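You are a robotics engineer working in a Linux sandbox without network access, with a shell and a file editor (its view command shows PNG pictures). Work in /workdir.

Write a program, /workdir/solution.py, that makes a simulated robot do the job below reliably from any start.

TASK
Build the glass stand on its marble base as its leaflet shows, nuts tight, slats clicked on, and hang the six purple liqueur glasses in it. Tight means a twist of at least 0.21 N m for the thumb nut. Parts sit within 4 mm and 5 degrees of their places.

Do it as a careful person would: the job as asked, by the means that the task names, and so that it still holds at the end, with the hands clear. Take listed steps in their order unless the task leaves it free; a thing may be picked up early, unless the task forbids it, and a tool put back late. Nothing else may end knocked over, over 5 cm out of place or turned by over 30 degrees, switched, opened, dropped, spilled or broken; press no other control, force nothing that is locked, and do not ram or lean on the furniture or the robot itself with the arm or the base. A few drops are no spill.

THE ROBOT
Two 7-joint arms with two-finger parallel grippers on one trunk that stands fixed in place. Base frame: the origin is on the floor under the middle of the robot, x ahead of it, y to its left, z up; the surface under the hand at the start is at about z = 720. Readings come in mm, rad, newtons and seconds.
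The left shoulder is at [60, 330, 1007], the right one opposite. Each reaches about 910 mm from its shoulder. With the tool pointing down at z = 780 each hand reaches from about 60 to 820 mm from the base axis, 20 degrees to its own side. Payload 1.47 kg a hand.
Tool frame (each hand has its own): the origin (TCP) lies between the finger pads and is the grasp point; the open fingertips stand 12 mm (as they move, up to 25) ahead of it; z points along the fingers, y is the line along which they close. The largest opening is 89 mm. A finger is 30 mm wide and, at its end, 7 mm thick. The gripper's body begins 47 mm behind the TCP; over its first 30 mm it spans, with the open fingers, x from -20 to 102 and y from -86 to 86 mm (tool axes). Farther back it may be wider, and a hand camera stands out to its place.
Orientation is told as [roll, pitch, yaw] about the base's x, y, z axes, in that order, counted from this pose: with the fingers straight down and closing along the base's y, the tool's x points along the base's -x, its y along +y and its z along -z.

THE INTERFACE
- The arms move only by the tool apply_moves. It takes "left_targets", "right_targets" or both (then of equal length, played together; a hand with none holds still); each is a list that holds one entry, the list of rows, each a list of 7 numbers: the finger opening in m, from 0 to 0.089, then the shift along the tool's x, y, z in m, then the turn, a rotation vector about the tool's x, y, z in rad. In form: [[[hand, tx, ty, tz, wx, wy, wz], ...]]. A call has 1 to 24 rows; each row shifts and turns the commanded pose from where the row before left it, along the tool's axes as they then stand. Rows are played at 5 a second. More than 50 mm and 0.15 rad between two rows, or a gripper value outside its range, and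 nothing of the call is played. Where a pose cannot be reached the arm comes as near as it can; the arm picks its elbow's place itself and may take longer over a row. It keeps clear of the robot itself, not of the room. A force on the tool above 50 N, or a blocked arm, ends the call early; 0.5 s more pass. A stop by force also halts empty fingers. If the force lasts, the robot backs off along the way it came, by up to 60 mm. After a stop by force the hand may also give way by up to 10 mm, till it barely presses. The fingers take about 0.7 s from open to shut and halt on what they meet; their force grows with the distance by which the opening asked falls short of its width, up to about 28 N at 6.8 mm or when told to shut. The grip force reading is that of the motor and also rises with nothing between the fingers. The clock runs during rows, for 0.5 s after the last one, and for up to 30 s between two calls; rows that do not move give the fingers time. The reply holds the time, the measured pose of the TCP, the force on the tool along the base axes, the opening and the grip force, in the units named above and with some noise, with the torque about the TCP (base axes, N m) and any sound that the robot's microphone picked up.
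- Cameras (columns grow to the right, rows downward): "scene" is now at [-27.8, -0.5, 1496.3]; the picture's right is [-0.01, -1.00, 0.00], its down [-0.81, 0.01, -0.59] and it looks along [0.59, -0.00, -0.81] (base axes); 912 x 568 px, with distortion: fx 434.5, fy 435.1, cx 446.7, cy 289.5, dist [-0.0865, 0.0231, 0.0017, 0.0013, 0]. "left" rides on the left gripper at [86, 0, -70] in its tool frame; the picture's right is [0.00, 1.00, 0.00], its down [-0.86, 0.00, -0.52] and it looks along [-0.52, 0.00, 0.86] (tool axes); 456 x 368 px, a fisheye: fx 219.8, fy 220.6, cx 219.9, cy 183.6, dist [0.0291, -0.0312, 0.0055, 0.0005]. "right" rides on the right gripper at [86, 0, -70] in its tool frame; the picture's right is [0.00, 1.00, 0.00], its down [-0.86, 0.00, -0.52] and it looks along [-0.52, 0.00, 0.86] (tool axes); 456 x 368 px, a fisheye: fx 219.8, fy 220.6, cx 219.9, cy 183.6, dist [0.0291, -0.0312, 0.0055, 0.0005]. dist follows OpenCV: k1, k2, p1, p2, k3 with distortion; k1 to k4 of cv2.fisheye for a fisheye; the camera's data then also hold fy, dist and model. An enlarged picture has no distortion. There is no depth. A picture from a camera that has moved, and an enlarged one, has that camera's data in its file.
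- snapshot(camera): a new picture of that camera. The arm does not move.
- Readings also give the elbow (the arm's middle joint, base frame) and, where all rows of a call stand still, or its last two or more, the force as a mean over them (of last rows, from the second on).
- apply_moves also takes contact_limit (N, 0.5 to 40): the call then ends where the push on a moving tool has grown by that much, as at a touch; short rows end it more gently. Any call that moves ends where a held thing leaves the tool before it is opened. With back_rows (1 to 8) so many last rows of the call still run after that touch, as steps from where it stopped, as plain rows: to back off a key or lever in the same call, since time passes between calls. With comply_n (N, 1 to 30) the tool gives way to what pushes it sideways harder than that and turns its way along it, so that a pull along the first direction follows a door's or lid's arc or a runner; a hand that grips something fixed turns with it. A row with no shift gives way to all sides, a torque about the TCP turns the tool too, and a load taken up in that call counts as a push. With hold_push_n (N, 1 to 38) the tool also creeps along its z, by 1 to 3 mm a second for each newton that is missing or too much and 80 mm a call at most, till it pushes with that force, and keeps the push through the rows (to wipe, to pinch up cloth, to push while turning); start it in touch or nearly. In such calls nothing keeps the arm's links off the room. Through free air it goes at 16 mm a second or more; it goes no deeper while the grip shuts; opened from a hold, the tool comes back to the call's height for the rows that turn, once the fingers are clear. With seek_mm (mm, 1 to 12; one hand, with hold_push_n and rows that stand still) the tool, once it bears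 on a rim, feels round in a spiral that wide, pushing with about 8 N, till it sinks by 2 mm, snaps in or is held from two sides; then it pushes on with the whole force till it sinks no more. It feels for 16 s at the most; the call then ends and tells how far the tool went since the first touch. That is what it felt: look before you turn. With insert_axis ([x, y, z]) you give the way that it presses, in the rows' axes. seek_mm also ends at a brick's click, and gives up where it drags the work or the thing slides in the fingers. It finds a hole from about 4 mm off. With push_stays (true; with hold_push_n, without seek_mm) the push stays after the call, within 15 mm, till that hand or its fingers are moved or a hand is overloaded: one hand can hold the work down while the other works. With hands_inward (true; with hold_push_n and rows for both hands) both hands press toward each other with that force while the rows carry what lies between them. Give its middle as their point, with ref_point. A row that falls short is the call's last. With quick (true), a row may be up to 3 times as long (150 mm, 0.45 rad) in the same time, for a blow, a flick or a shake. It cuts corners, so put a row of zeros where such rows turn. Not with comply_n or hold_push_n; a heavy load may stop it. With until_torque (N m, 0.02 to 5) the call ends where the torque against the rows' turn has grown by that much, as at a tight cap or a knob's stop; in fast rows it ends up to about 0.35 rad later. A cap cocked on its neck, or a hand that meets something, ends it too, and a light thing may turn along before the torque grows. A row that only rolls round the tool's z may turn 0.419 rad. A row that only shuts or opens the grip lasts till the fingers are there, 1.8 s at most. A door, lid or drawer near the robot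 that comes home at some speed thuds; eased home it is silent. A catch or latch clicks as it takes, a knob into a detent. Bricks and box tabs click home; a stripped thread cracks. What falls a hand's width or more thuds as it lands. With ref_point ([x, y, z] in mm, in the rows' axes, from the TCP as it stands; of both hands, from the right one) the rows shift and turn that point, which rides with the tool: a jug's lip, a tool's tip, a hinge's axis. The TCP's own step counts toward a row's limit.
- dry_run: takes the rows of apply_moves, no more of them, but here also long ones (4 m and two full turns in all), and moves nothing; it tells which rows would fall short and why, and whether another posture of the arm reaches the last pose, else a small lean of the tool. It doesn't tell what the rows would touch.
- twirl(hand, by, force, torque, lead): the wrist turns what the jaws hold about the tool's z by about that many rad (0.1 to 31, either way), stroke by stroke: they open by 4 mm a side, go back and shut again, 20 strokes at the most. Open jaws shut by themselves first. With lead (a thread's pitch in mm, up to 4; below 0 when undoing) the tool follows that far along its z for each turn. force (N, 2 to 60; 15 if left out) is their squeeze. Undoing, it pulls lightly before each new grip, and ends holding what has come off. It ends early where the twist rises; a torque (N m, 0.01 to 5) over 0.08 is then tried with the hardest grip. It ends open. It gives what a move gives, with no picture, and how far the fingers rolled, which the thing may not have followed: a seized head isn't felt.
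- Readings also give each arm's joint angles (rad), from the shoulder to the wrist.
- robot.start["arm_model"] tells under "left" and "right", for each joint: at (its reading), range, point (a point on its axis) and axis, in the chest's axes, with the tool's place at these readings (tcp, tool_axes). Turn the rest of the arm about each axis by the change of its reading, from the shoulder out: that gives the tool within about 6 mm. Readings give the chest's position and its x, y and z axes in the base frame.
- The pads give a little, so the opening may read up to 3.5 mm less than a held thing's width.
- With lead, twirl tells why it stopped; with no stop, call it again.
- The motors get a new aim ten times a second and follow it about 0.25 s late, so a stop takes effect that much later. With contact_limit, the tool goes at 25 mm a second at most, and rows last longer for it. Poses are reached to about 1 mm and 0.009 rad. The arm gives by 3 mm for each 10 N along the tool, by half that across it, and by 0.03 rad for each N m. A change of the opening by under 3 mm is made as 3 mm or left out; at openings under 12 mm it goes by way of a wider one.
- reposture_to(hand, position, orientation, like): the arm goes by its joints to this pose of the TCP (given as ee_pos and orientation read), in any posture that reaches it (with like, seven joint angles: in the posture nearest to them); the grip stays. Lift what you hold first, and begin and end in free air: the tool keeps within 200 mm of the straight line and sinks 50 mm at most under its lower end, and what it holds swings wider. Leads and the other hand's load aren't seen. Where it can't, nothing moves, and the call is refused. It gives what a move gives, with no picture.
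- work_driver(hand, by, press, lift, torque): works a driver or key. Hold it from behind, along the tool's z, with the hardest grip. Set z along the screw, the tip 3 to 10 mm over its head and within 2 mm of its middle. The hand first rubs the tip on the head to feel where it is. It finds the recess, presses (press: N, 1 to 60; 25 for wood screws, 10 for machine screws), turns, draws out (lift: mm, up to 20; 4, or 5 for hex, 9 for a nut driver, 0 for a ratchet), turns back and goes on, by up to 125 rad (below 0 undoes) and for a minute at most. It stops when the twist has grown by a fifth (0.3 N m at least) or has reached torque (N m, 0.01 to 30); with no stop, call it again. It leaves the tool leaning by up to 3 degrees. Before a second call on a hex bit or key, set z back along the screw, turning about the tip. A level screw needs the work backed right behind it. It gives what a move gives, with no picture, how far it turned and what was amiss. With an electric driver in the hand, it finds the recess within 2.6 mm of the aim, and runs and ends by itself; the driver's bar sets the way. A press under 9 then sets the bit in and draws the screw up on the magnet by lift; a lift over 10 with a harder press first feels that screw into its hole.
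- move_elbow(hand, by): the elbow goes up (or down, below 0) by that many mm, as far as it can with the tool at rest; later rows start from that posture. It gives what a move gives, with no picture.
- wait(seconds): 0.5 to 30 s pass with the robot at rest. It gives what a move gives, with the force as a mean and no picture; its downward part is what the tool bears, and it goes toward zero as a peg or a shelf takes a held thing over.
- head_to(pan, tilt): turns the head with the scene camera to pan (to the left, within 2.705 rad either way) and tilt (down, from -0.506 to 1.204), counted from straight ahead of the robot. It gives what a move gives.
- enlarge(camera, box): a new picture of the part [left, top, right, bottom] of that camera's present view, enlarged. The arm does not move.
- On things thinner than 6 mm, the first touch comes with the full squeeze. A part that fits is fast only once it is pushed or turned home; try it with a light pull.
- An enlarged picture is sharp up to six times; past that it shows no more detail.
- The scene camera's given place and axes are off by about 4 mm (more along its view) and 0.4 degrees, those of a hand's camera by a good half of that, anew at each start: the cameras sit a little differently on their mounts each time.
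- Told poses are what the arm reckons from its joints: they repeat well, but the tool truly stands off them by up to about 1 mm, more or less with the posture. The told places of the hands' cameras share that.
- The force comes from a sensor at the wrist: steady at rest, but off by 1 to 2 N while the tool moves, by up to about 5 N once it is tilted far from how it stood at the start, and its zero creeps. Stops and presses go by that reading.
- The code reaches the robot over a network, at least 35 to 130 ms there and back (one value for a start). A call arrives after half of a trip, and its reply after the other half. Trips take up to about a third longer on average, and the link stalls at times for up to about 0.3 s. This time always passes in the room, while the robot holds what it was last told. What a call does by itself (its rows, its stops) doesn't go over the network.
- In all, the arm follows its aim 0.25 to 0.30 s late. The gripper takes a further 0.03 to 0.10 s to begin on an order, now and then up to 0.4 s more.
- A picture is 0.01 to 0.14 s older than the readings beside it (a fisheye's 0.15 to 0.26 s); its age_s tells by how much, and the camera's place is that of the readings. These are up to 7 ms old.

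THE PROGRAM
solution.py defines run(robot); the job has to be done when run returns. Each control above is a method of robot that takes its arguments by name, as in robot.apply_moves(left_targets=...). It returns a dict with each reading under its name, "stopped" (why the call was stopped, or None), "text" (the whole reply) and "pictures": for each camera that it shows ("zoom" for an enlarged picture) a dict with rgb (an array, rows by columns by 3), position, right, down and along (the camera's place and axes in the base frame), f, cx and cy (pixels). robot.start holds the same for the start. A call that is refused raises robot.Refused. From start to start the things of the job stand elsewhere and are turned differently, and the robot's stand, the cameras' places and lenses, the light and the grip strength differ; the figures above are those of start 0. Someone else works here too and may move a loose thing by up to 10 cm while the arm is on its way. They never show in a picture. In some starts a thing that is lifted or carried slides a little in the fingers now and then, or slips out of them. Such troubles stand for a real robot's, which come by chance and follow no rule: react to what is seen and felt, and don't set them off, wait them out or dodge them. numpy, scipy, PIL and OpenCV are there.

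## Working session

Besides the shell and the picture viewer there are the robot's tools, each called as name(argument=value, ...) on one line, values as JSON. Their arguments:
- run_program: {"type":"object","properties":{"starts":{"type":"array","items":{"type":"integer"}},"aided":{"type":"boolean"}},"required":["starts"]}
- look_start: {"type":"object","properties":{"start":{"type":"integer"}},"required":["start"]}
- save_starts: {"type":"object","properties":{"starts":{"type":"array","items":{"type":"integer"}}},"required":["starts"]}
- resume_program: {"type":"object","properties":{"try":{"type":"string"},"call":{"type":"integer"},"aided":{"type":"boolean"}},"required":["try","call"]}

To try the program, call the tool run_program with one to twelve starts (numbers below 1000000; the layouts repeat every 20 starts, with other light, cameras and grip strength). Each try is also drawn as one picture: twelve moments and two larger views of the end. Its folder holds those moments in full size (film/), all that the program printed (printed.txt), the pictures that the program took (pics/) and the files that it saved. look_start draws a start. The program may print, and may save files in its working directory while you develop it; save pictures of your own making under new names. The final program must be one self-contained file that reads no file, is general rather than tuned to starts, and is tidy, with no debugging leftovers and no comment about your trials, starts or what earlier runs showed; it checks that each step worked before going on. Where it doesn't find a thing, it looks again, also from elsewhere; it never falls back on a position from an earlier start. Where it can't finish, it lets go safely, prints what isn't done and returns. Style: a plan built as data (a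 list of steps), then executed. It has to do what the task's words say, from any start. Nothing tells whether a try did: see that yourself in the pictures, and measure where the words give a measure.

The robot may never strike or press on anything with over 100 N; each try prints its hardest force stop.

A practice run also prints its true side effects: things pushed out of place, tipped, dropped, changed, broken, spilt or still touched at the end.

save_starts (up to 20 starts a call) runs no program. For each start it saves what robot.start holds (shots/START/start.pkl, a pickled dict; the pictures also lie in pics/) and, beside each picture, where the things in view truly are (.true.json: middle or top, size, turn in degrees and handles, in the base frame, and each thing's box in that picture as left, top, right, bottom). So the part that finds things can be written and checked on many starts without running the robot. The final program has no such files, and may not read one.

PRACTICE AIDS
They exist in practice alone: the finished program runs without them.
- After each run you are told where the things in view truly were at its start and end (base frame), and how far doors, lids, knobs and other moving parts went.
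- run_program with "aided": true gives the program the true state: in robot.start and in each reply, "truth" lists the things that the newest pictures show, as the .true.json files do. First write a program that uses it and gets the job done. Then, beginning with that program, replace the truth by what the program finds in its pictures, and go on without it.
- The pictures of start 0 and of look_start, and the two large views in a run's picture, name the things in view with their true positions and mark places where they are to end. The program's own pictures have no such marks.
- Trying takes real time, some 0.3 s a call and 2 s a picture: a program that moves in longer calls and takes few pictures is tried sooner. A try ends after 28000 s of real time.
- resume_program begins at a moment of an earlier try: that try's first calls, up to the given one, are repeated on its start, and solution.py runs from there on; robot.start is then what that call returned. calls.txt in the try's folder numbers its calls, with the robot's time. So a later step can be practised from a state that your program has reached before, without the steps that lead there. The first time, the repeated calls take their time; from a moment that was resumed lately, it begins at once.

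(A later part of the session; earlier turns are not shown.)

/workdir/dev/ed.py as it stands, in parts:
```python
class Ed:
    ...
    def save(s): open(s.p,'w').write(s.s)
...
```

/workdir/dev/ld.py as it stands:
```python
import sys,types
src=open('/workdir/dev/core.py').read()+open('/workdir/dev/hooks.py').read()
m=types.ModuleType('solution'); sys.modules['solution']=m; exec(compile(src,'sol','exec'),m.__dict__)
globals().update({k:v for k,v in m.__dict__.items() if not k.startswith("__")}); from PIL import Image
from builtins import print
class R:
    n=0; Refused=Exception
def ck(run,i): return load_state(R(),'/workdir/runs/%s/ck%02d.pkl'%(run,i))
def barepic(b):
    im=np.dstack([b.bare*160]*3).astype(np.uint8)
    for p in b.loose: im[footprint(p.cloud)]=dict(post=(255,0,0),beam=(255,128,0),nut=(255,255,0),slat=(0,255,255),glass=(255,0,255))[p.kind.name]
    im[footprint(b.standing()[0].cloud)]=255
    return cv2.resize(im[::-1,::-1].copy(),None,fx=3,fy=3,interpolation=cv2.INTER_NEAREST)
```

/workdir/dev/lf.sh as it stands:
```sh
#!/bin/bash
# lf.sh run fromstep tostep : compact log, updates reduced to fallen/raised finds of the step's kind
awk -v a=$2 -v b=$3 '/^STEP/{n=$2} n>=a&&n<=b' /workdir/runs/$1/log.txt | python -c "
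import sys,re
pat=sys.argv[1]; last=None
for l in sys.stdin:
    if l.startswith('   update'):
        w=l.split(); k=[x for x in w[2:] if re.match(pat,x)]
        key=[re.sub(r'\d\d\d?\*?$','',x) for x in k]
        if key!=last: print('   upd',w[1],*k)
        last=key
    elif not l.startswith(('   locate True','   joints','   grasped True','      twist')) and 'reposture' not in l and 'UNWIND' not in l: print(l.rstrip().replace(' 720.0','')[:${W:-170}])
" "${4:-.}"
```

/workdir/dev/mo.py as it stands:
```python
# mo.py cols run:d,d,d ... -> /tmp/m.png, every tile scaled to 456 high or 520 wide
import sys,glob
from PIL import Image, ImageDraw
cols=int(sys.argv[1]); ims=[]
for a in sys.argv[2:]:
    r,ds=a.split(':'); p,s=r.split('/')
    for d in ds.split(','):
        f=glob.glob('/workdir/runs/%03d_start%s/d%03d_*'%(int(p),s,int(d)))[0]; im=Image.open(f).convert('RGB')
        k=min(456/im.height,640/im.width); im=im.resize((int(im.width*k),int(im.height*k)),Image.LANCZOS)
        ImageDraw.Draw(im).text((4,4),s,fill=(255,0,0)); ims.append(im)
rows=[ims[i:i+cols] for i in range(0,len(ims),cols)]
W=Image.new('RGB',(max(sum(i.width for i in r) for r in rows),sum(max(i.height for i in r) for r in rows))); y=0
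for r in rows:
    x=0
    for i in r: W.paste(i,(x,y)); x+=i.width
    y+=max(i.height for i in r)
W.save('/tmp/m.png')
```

View /tmp/m.png

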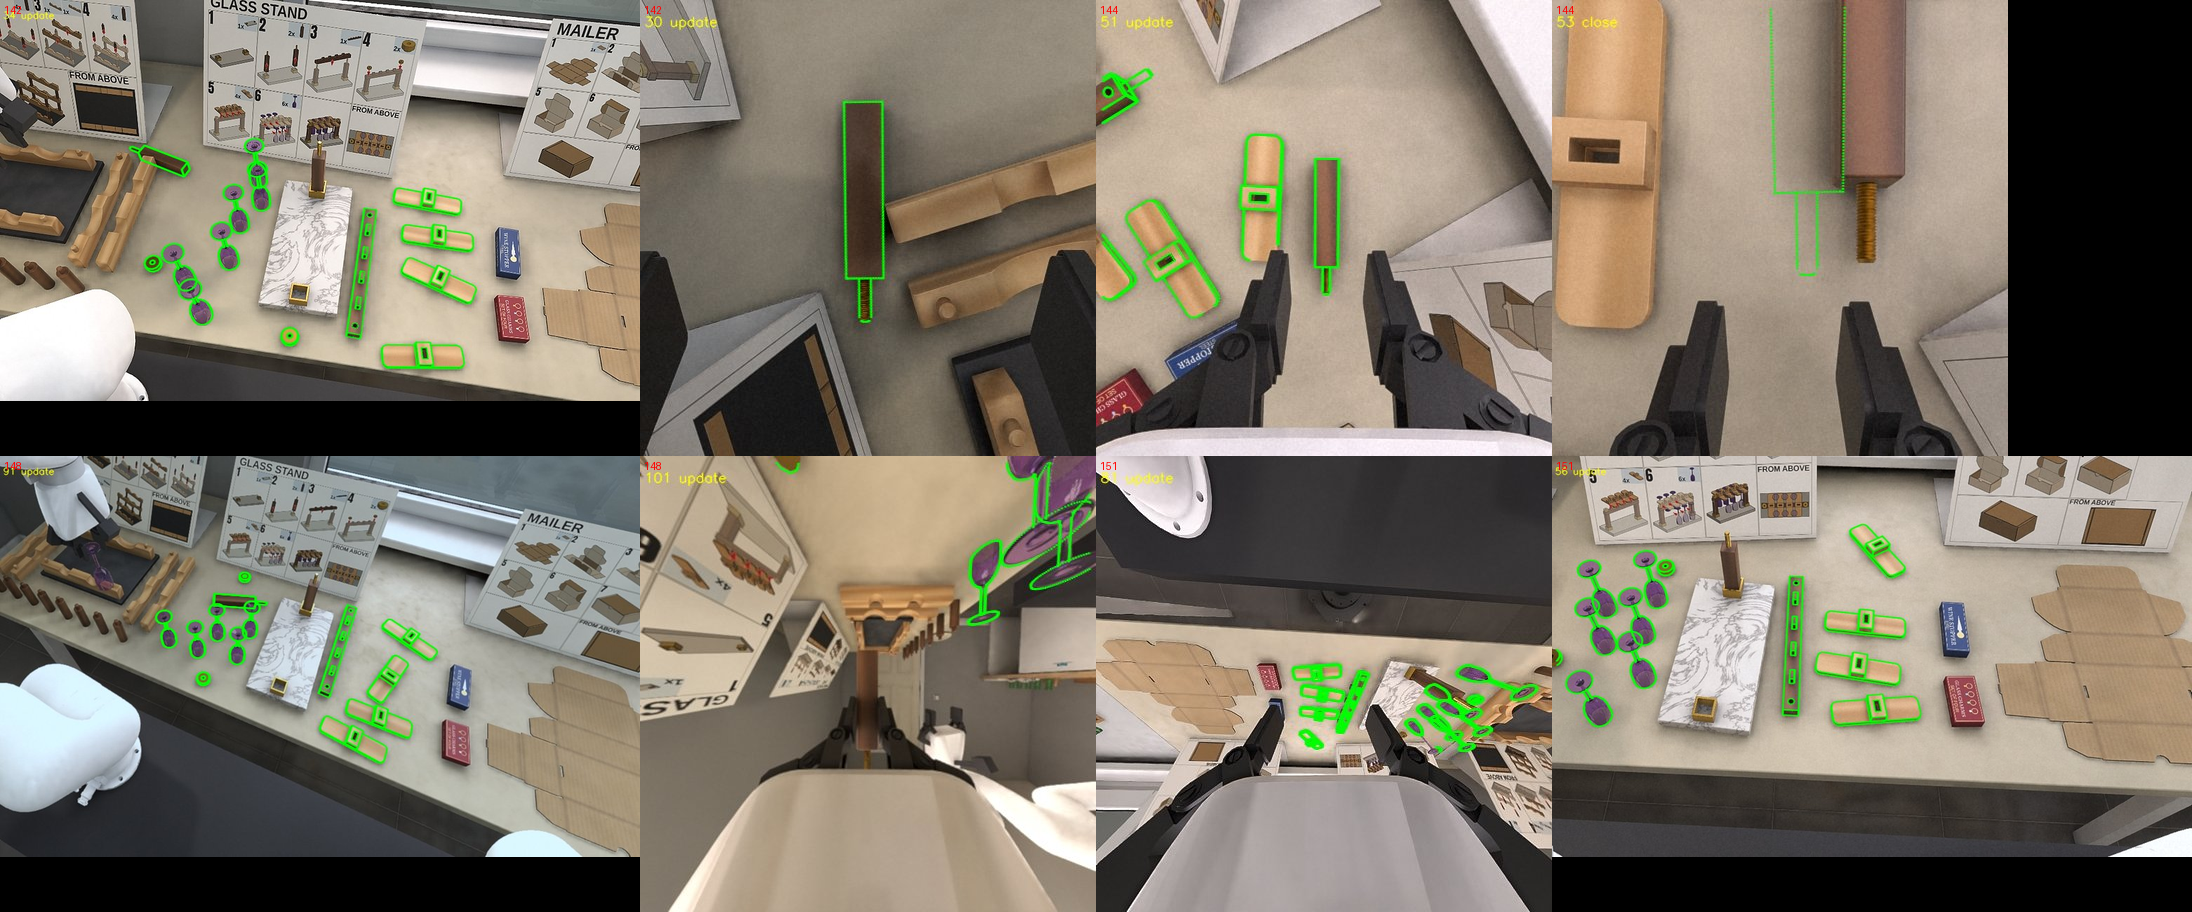

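```bash
cd /workdir; dev/lf.sh 032_start148 4 4 'l?p' 2>/dev/null| sed 's/hardest press.*//' | grep -v "|  | $" | awk '/DROP/{f=1} f' | head -14; echo; dev/lf.sh 032_start145 6 8 '[lu]?n' 2>/dev/null| grep -v "measure\|CHECK\|cont=4\|hold=\|seated\|aim \|unti=" | head -75
```

```text
DROP post fly at [332.  68. 904.] stand [-117.    0.  184.]
Trying to stand the near post in its socket: the post slipped out of the fingers.
   upd d109
   measure (331.3 67.9 740.0|0 0 .016) -> (330.2 69.2 760.8|0.003 .004 .012) q0.18 d[112]
   CHECK PLACE []
   SEARCH post
   upd d113 p^(355,58)74*
   upd d114
   SEARCH post
   upd d116 p^(355,58)76*
   upd d117
   SEARCH post
   upd d119 p^(355,59)74*
   upd d120

STEP 6 set the far nut on its stud  call 490 t 1089 real 2082
   upd d118 n(327,-120)88* n(358,161)88
   grasp right nut (327.0 -120.0|-0.165) tool (327.0 -120.0 750.6|0 0 -1.213) room 24.5 play 9 wrist 1.88
   close (327.0 -120.0|-0.165) -> (327.9 -119.5|-0.201) q0.97 d119
   hold  (0.0 -0.4 30.5|0.002 -.005 -.002) -> (0.1 -0.1 30.7|0.002 -.005 -.002) q1.00 d120
DROP nut rise at [ 327. -119.  846.] stand [-187. -122.  126.]
Trying to set the far nut on its stud: the nut slipped out of the fingers.
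   upd d123 ln(808,-187)62* n(359,161)85* un(348,-115)62*
   upd d124 ln(805,-187)65* n(359,161)92* n(345,-114)64*
   upd d125 ln(806,-187)65* n(359,161)90* n(345,-114)67*
   upd d127 ln(806,-187)65 n(346,-117)82* n(359,161)90
   upd d128 ln(806,-187)65 n(359,161)90 un(347,-116)68*
   upd d129 ln(806,-187)65 n(353,-115)87* n(359,161)90
   upd d130 ln(806,-187)65 n(359,161)90 un(349,-116)72*
   grasp right upturned nut (349.2 -116.0|0.058) tool (356.9 -115.6 750.3|-.030 0.519 -3.084) room 13.0 play 9 wrist 3.71
   close (349.2 -116.0|0.058) -> (348.9 -116.0|0.046) q0.79 d131
   hold  (8.6 .0 30.0|-.002 0.518 -3.139) -> (9.0 0.2 29.3|-.002 0.508 -3.139) q0.80 d132
   upd d133 ln(806,-187)65 n(359,161)90
   hold  (-6.9 0.2 29.7|0.003 -1.063 -3.139) -> (-6.8 0.2 29.3|0.003 -1.063 -3.139) q0.82 d134
      #555  cont=2.5 [361.5, -369.9, 745.5] F [-1.6, -1.1, 0.4] w 28.1 | row 5 (right hand): TOUCH |
   put down  (381.0 -404.2 767.5|0.919 0.528 -1.047)
   upd d135 ln(806,-187)65 ln(350,-350)100 n(360,162)87*
   upd d136 ln(806,-187)65 ln(350,-350)100 n(360,163)95*
   SET ASIDE glass (370.3 110.5|0)
   upd d137 ln(806,-187)65 ln(350,-350)100 n(359,162)81*
   grasp left glass (370.9 111.0|0) tool (370.9 111.0 843.2|0 0 0.785) room 17.1 play 9 wrist 1.40
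   close (370.9 111.0|0) -> (370.3 110.2|0) q0.74 d138
   hold  (-0.4 -0.2 123.3|0 -.002 0) -> (0.3 1.7 122.9|-.016 -.001 -.001) q0.80 d139
   hold  (0.3 1.7 122.9|-.016 -.001 -.001) -> (0.5 1.6 122.8|-.014 .001 -.001) q0.85 d141
      #586  cont=2.5 [539.9, 170.0, 843.2] F [0.9, 0.0, -0.5] w 35.1 | row 8 (left hand): TOUCH |
   put down  (539.5 171.1 887.9|-.008 -.007 0.518)
   upd d142 ln(806,-187)65 ln(350,-350)100 n(360,162)89*
   upd d143 ln(806,-187)65 ln(350,-350)100 n(360,163)95*
   grasp left nut (359.7 162.9|-0.384) tool (359.7 162.9 750.6|0 0 0.140) room 18.5 play 9 wrist 0.65
   close (359.7 162.9|-0.384) -> (359.5 162.7|-0.395) q1.00 d144
      #600  cont=5.0 [359.0, 162.5, 769.7] F [1.2, 0.1, -0.5] w 36.7 | row 2 (left hand): TOUCH |
   grasped something is in the way w 36.7
Trying to set the far nut on its stud: something is in the way.
   upd d147 ln(352,-349)87* ln(816,-105)67* ln(809,-185)61* n(360,161)83*
   upd d148 ln(352,-349)88* ln(816,-105)73* ln(808,-186)66* n(360,161)91*
   upd d149 ln(816,-105)74* ln(808,-186)65* ln(352,-349)88 n(360,161)90*
   upd d151 ln(816,-105)74 ln(808,-186)65 ln(352,-349)88 n(359,162)85*
   upd d152 ln(816,-105)74 ln(808,-186)65 ln(352,-349)88 n(359,163)94*
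   grasp left nut (359.3 162.7|0.134) tool (359.3 162.7 750.6|0 0 0.657) room 20.7 play 9 wrist 1.17
   close (359.3 162.7|0.134) -> (359.6 162.3|0.130) q0.99 d153
      #625  cont=5.0 [361.0, 162.5, 762.6] F [1.0, -0.1, -0.5] w 36.7 | row 2 (left hand): TOUCH |
   grasped something is in the way w 36.7
Trying to set the far nut on its stud: something is in the way.
   upd d156 ln(351,-349)87* ln(817,-105)63* ln(808,-185)61* n(359,161)83*
   upd d157 ln(351,-349)88* ln(816,-105)72* ln(808,-186)67* n(359,161)89*
   upd d158 ln(816,-105)73* ln(808,-185)67* ln(351,-349)88 n(359,161)89*
   upd d160 ln(816,-105)73 ln(808,-185)67 ln(351,-349)88 n(360,162)86*
   upd d161 ln(816,-105)73 ln(808,-185)67 ln(351,-349)88 n(359,162)89*
   grasp left nut (359.5 161.9|0.121) tool (359.5 161.9 750.6|0 0 2.216) room 22.6 play 9 wrist 2.73
   close (359.5 161.9|0.121) -> (360.2 162.0|0.128) q1.00 d162
   hold  (0.3 0.3 30.3|0.002 0 -.002) -> (0.5 -0.1 30.4|0.001 0 -.002) q0.99 d163
   hold  (0.5 -0.1 30.4|0.001 0 -.002) -> (0.1 -0.2 30.4|0.001 0 -.002) q0.99 d164
   hold  (0.1 -0.2 30.4|0.001 0 -.002) -> (0.2 0.1 30.5|0.001 0 -.002) q1.00 d166
STEP 7 tighten the far nut  call 673 t 1413 real 2455
STEP 8 set the near nut on its stud  call 737 t 1550 real 2640
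   upd d170 ln(349,-350)87* ln(816,-105)73 ln(808,-185)67
   grasp right lying nut (349.5 -350.4|2.066) tool (341.0 -334.7 753.6|-0.572 -0.309 -1.076) room 20.8 play 9 wrist 1.06
   close (349.5 -350.4|2.066) -> (350.2 -351.3|1.976) q0.85 d172
   hold  (5.9 0.4 37.6|-.004 0.651 -3.139) -> (6.3 0.4 36.2|-.010 0.662 -3.139) q0.87 d173
   upd d174 ln(816,-105)73 ln(808,-185)67
   hold  (-9.1 0.3 30.4|-.004 -0.909 -3.139) -> (-9.0 0.2 30.6|-.005 -0.909 -3.139) q0.87 d175
      #769  cont=2.5 [340.6, -364.8, 747.2] F [-1.7, -1.2, 1.0] w 28.4 | row 6 (right hand): TOUCH |
   put down  (322.9 -396.1 775.1|0.791 -0.441 -2.084)
   upd d176 ln(816,-105)73 ln(808,-185)67 n(349,-347)89*
   grasp right nut (349.0 -347.4|-.046) tool (349.0 -347.4 750.6|0 0 -1.094) room 24.3 play 9 wrist 1.03
   close (349.0 -347.4|-.046) -> (349.7 -347.2|-.044) q0.99 d178
   hold  (-0.3 -0.4 30.5|0.002 -.003 -.002) -> (0.0 0.2 30.5|0.003 -.004 -.002) q1.00 d179
      #790   [367.0, -243.0, 933.8] F [-1.8, -1.3, 1.0] w 30.5 |  | heard: thud
DROP nut fly at [ 367. -243.  903.] stand [-137. -240.  183.]
Trying to set the near nut on its stud: the nut slipped out of the fingers.
```

```bash
cd /workdir; dev/lf.sh 032_start154 8 8 '[lu]?n' 2>/dev/null| grep -v "measure\|CHECK\|cont=4\|hold=\|seated\|aim \|unti=" | cut -c1-150| head -64
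```

```text
STEP 8 set the near nut on its stud  call 448 t 861 real 1634
   SEARCH nut
   upd d102
   upd d103 n(634,130)82*
   upd d104 n(640,131)69*
   upd d105 un(638,132)64*
   upd d106 n(635,138)77*
   upd d107 un(636,134)74*
   SET ASIDE glass (544.8 111.7|0)
   upd d108 n(631,130)69*
   grasp left glass (545.8 109.5|0) tool (545.8 109.5 843.2|0 0 0.262) room 31.7 play 9 wrist 0.69
   close (545.8 109.5|0) -> (546.2 110.1|0) q0.80 d109
   hold  (-0.2 0.2 123.3|-.002 -.002 -.004) -> (-0.2 -.0 123.0|0.001 .001 -.004) q0.76 d110
   hold  (-0.2 -.0 123.0|0.001 .001 -.004) -> (-0.3 -0.1 122.9|0.001 .001 -.004) q0.83 d112
      #497  cont=2.5 [440.0, 259.7, 843.3] F [0.0, 1.2, -0.7] w 35.1 | row 7 (left hand): TOUCH |
   put down  (439.5 259.2 888.5|0.004 .002 0.522)
   upd d113 n(634,130)84*
   upd d114 un(636,131)73*
   upd d115 n(638,138)79*
   upd d116 un(637,134)74*
   grasp left upturned nut (636.7 133.9|-0.385) tool (635.6 141.6 750.3|-0.515 -.072 -1.432) room 3.6 play 5 wrist 5.17
   close (636.7 133.9|-0.385) -> (636.5 133.0|-0.387) q0.80 d117
   hold  (8.3 0.3 30.1|-.003 0.520 -3.137) -> (8.3 -.0 29.7|-.003 0.519 -3.137) q0.81 d118
      #523   [463.6, 183.4, 931.5] F [-0.5, 1.2, 0.7] w 18.7 | row 7 (left hand): the held thing left the tool | heard: thud
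   put down the lying nut slipped out of the fingers (463.9 183.4 931.4|0.254 -0.316 -1.814)
Trying to set the near nut on its stud: the lying nut slipped out of the fingers.
   upd d121 ln(742,-62)68* ln(737,-142)60*
   upd d122 ln(742,-62)72* ln(502,187)69* ln(737,-143)65*
   upd d123 ln(741,-62)72* ln(737,-143)70* ln(502,187)69
   upd d126 ln(741,-62)72 ln(502,187)69
   SET ASIDE lying nut (741.5 -61.9|1.547)
   upd d127 ln(502,187)69
   upd d129 n(509,190)78*
   upd d130 un(508,195)78*
   upd d131 ln(507,189)73*
   upd d133 n(510,191)73*
   upd d134 un(508,195)78*
   upd d135 ln(507,189)74*
   upd d137 n(509,190)76*
   upd d138 un(508,195)77*
   upd d139 ln(507,189)73*
   upd d141 n(509,190)77*
   upd d142 un(508,195)76*
   upd d143 ln(507,189)74*
   upd d145 n(509,190)76*
   upd d146 un(508,195)77*
   SET ASIDE glass (475.0 200.1|0)
   grasp left glass (475.0 200.0|0) tool (475.0 200.0 843.2|0 0 0.524) room 16.5 play 9 wrist 0.83
   close (475.0 200.0|0) -> (475.4 200.5|0) q0.75 d150
   hold  (0.5 0.2 122.8|0 .005 -.001) -> (0.9 -0.4 122.8|0.003 .008 -.001) q0.88 d151
   upd d152 ln(493,194)78*
   hold  (0.9 -0.4 122.8|0.003 .008 -.001) -> (0.7 -0.3 122.5|0.004 .009 -.001) q0.85 d153
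      #626  cont=2.5 [340.4, 240.0, 842.8] F [-0.2, 1.2, 0.0] w 35.5 | row 7 (left hand): TOUCH |
   put down  (339.2 240.5 887.7|0.004 -.011 0.523)
Trying to set the near nut on its stud: no nut could be picked up.
   upd d156 ln(492,187)75* ln(754,-67)64*
   upd d157 ln(499,185)85* ln(754,-67)73*
   upd d158 ln(754,-67)74* ln(751,-147)61* un(504,194)74*
   upd d160 ln(751,-147)61 n(503,194)80*
   upd d161 ln(751,-147)61 un(506,195)74*
   SET ASIDE glass (409.1 182.4|0)
   upd d162 ln(494,188)82* ln(751,-147)61
   grasp left glass (409.5 181.5|0) tool (409.5 181.5 843.2|0 0 0.524) room 31.5 play 9 wrist 0.93
   close (409.5 181.5|0) -> (409.9 182.1|0) q0.82 d163
```

```bash
cd /workdir/runs; python ../dev/mo.py 4 32/145:131,132,172,173 32/154:129,130,131 32/148:113; python ../dev/mo.py 4 32/145:131,132,172,173 32/154:129,130,131 32/148:113; cp /tmp/m.png /tmp/m1.png;  python ../dev/mo.py 3 32/148:109 32/151:75,84 32/145:147,182 32/154:156
```

```text
(no output)
```

View /tmp/m1.png

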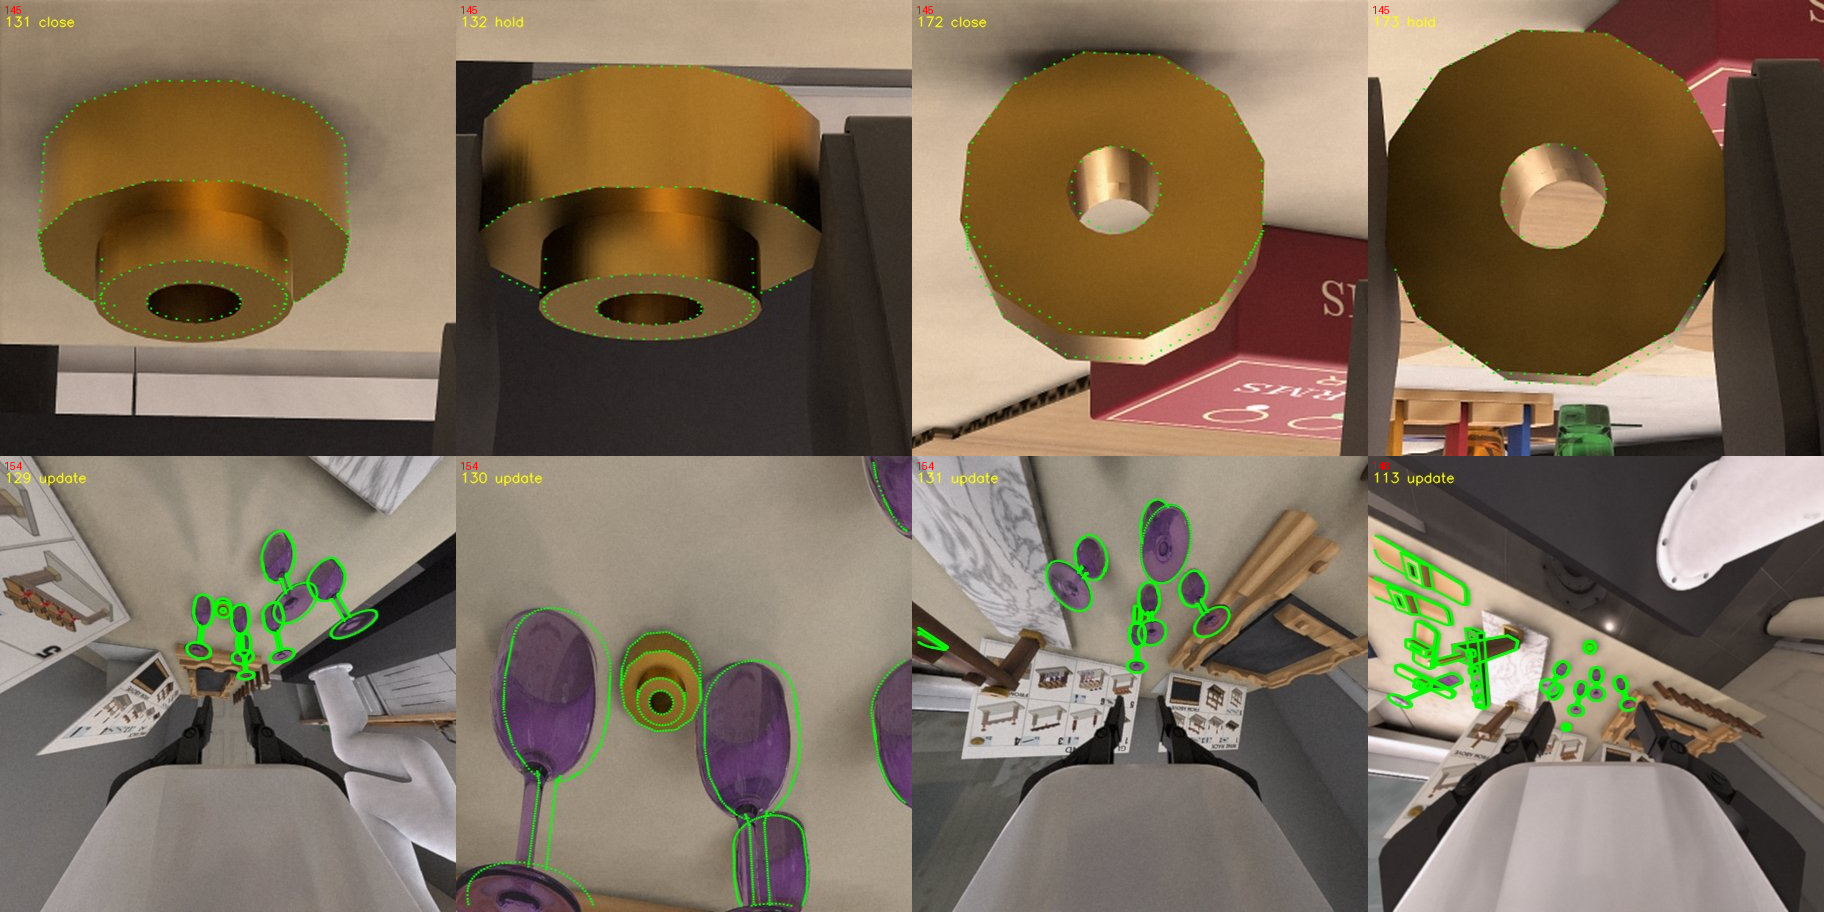

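View /tmp/m.png

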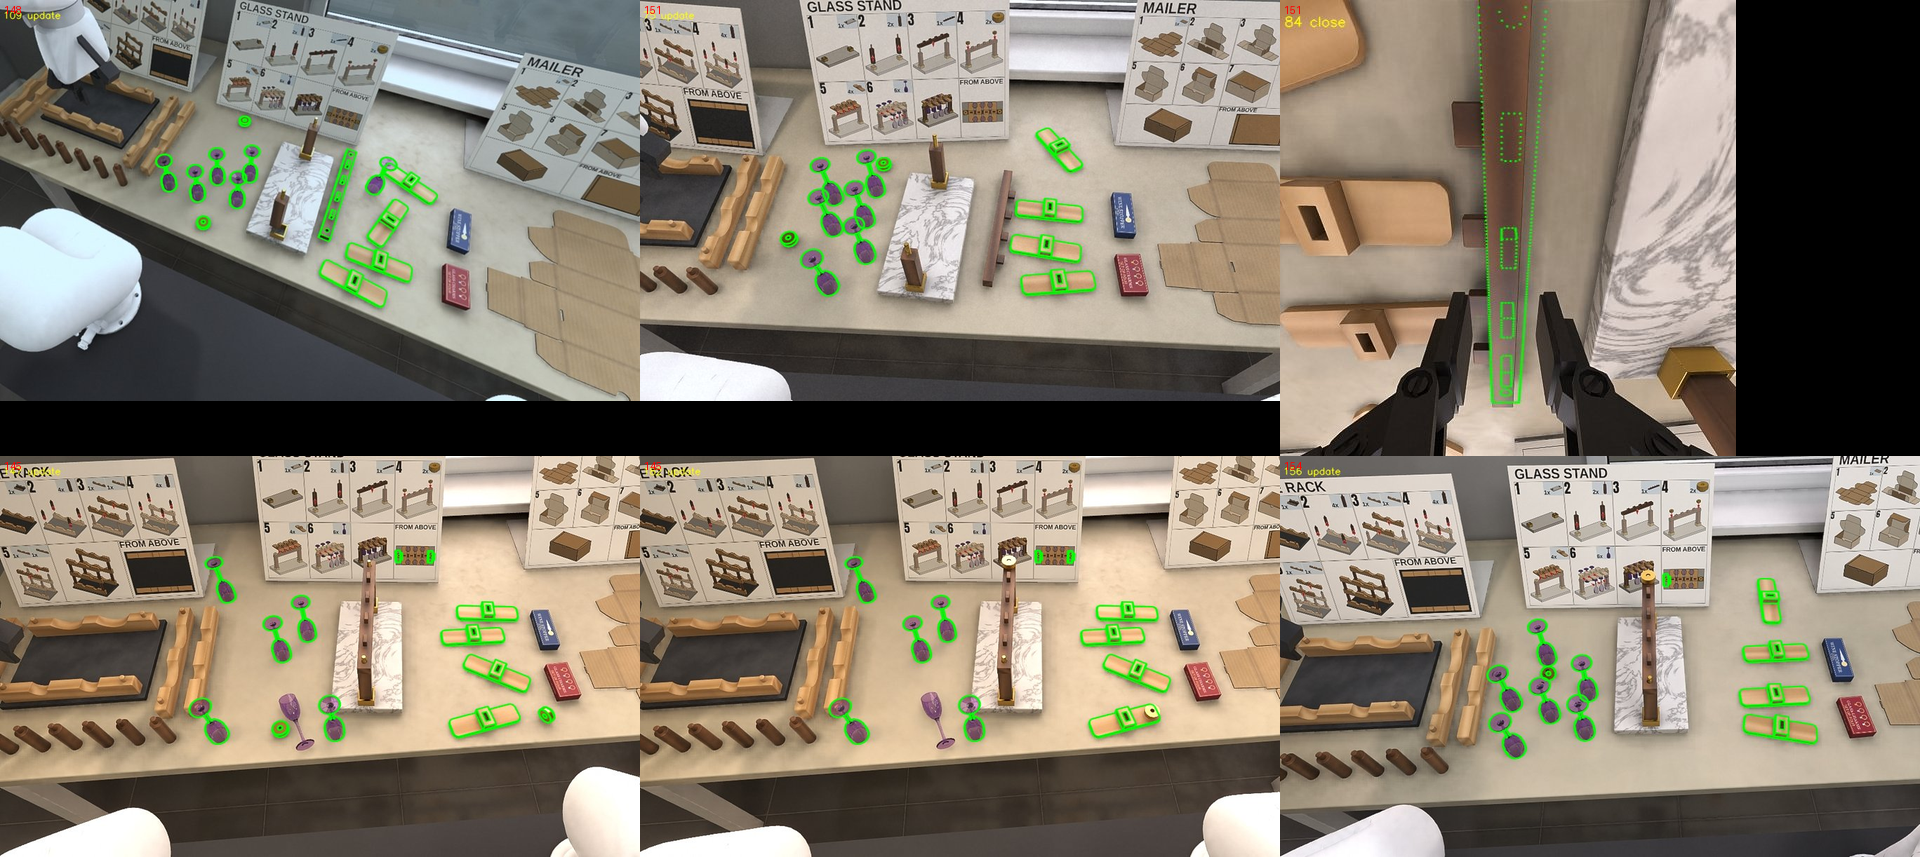

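```bash
cd /workdir/dev
sed -i 's/\[p.kind.name\]/[p.kind.upright.name]/' ld.py; python - <<'E'
from ld import *
ims=[barepic(ck(r,i).bench) for r,i in (('032_start145',3),('032_start145',8),('031_start99',8),('032_start154',8))]
Image.fromarray(np.vstack([np.hstack(ims[:2]),np.hstack(ims[2:])])).resize((1260,765)).save('/tmp/m1.png')
E
python mo.py 3 32/148:112,108 32/146:$(grep -A3 "DROP slat rise" ../runs/032_start146/log.txt >/dev/null; grep -A6 "DROP slat rise" ../runs/032_start146/log.txt | grep -m1 -o "update d[0-9]*" | tr -dc 0-9)
```

```text
(no output)
```

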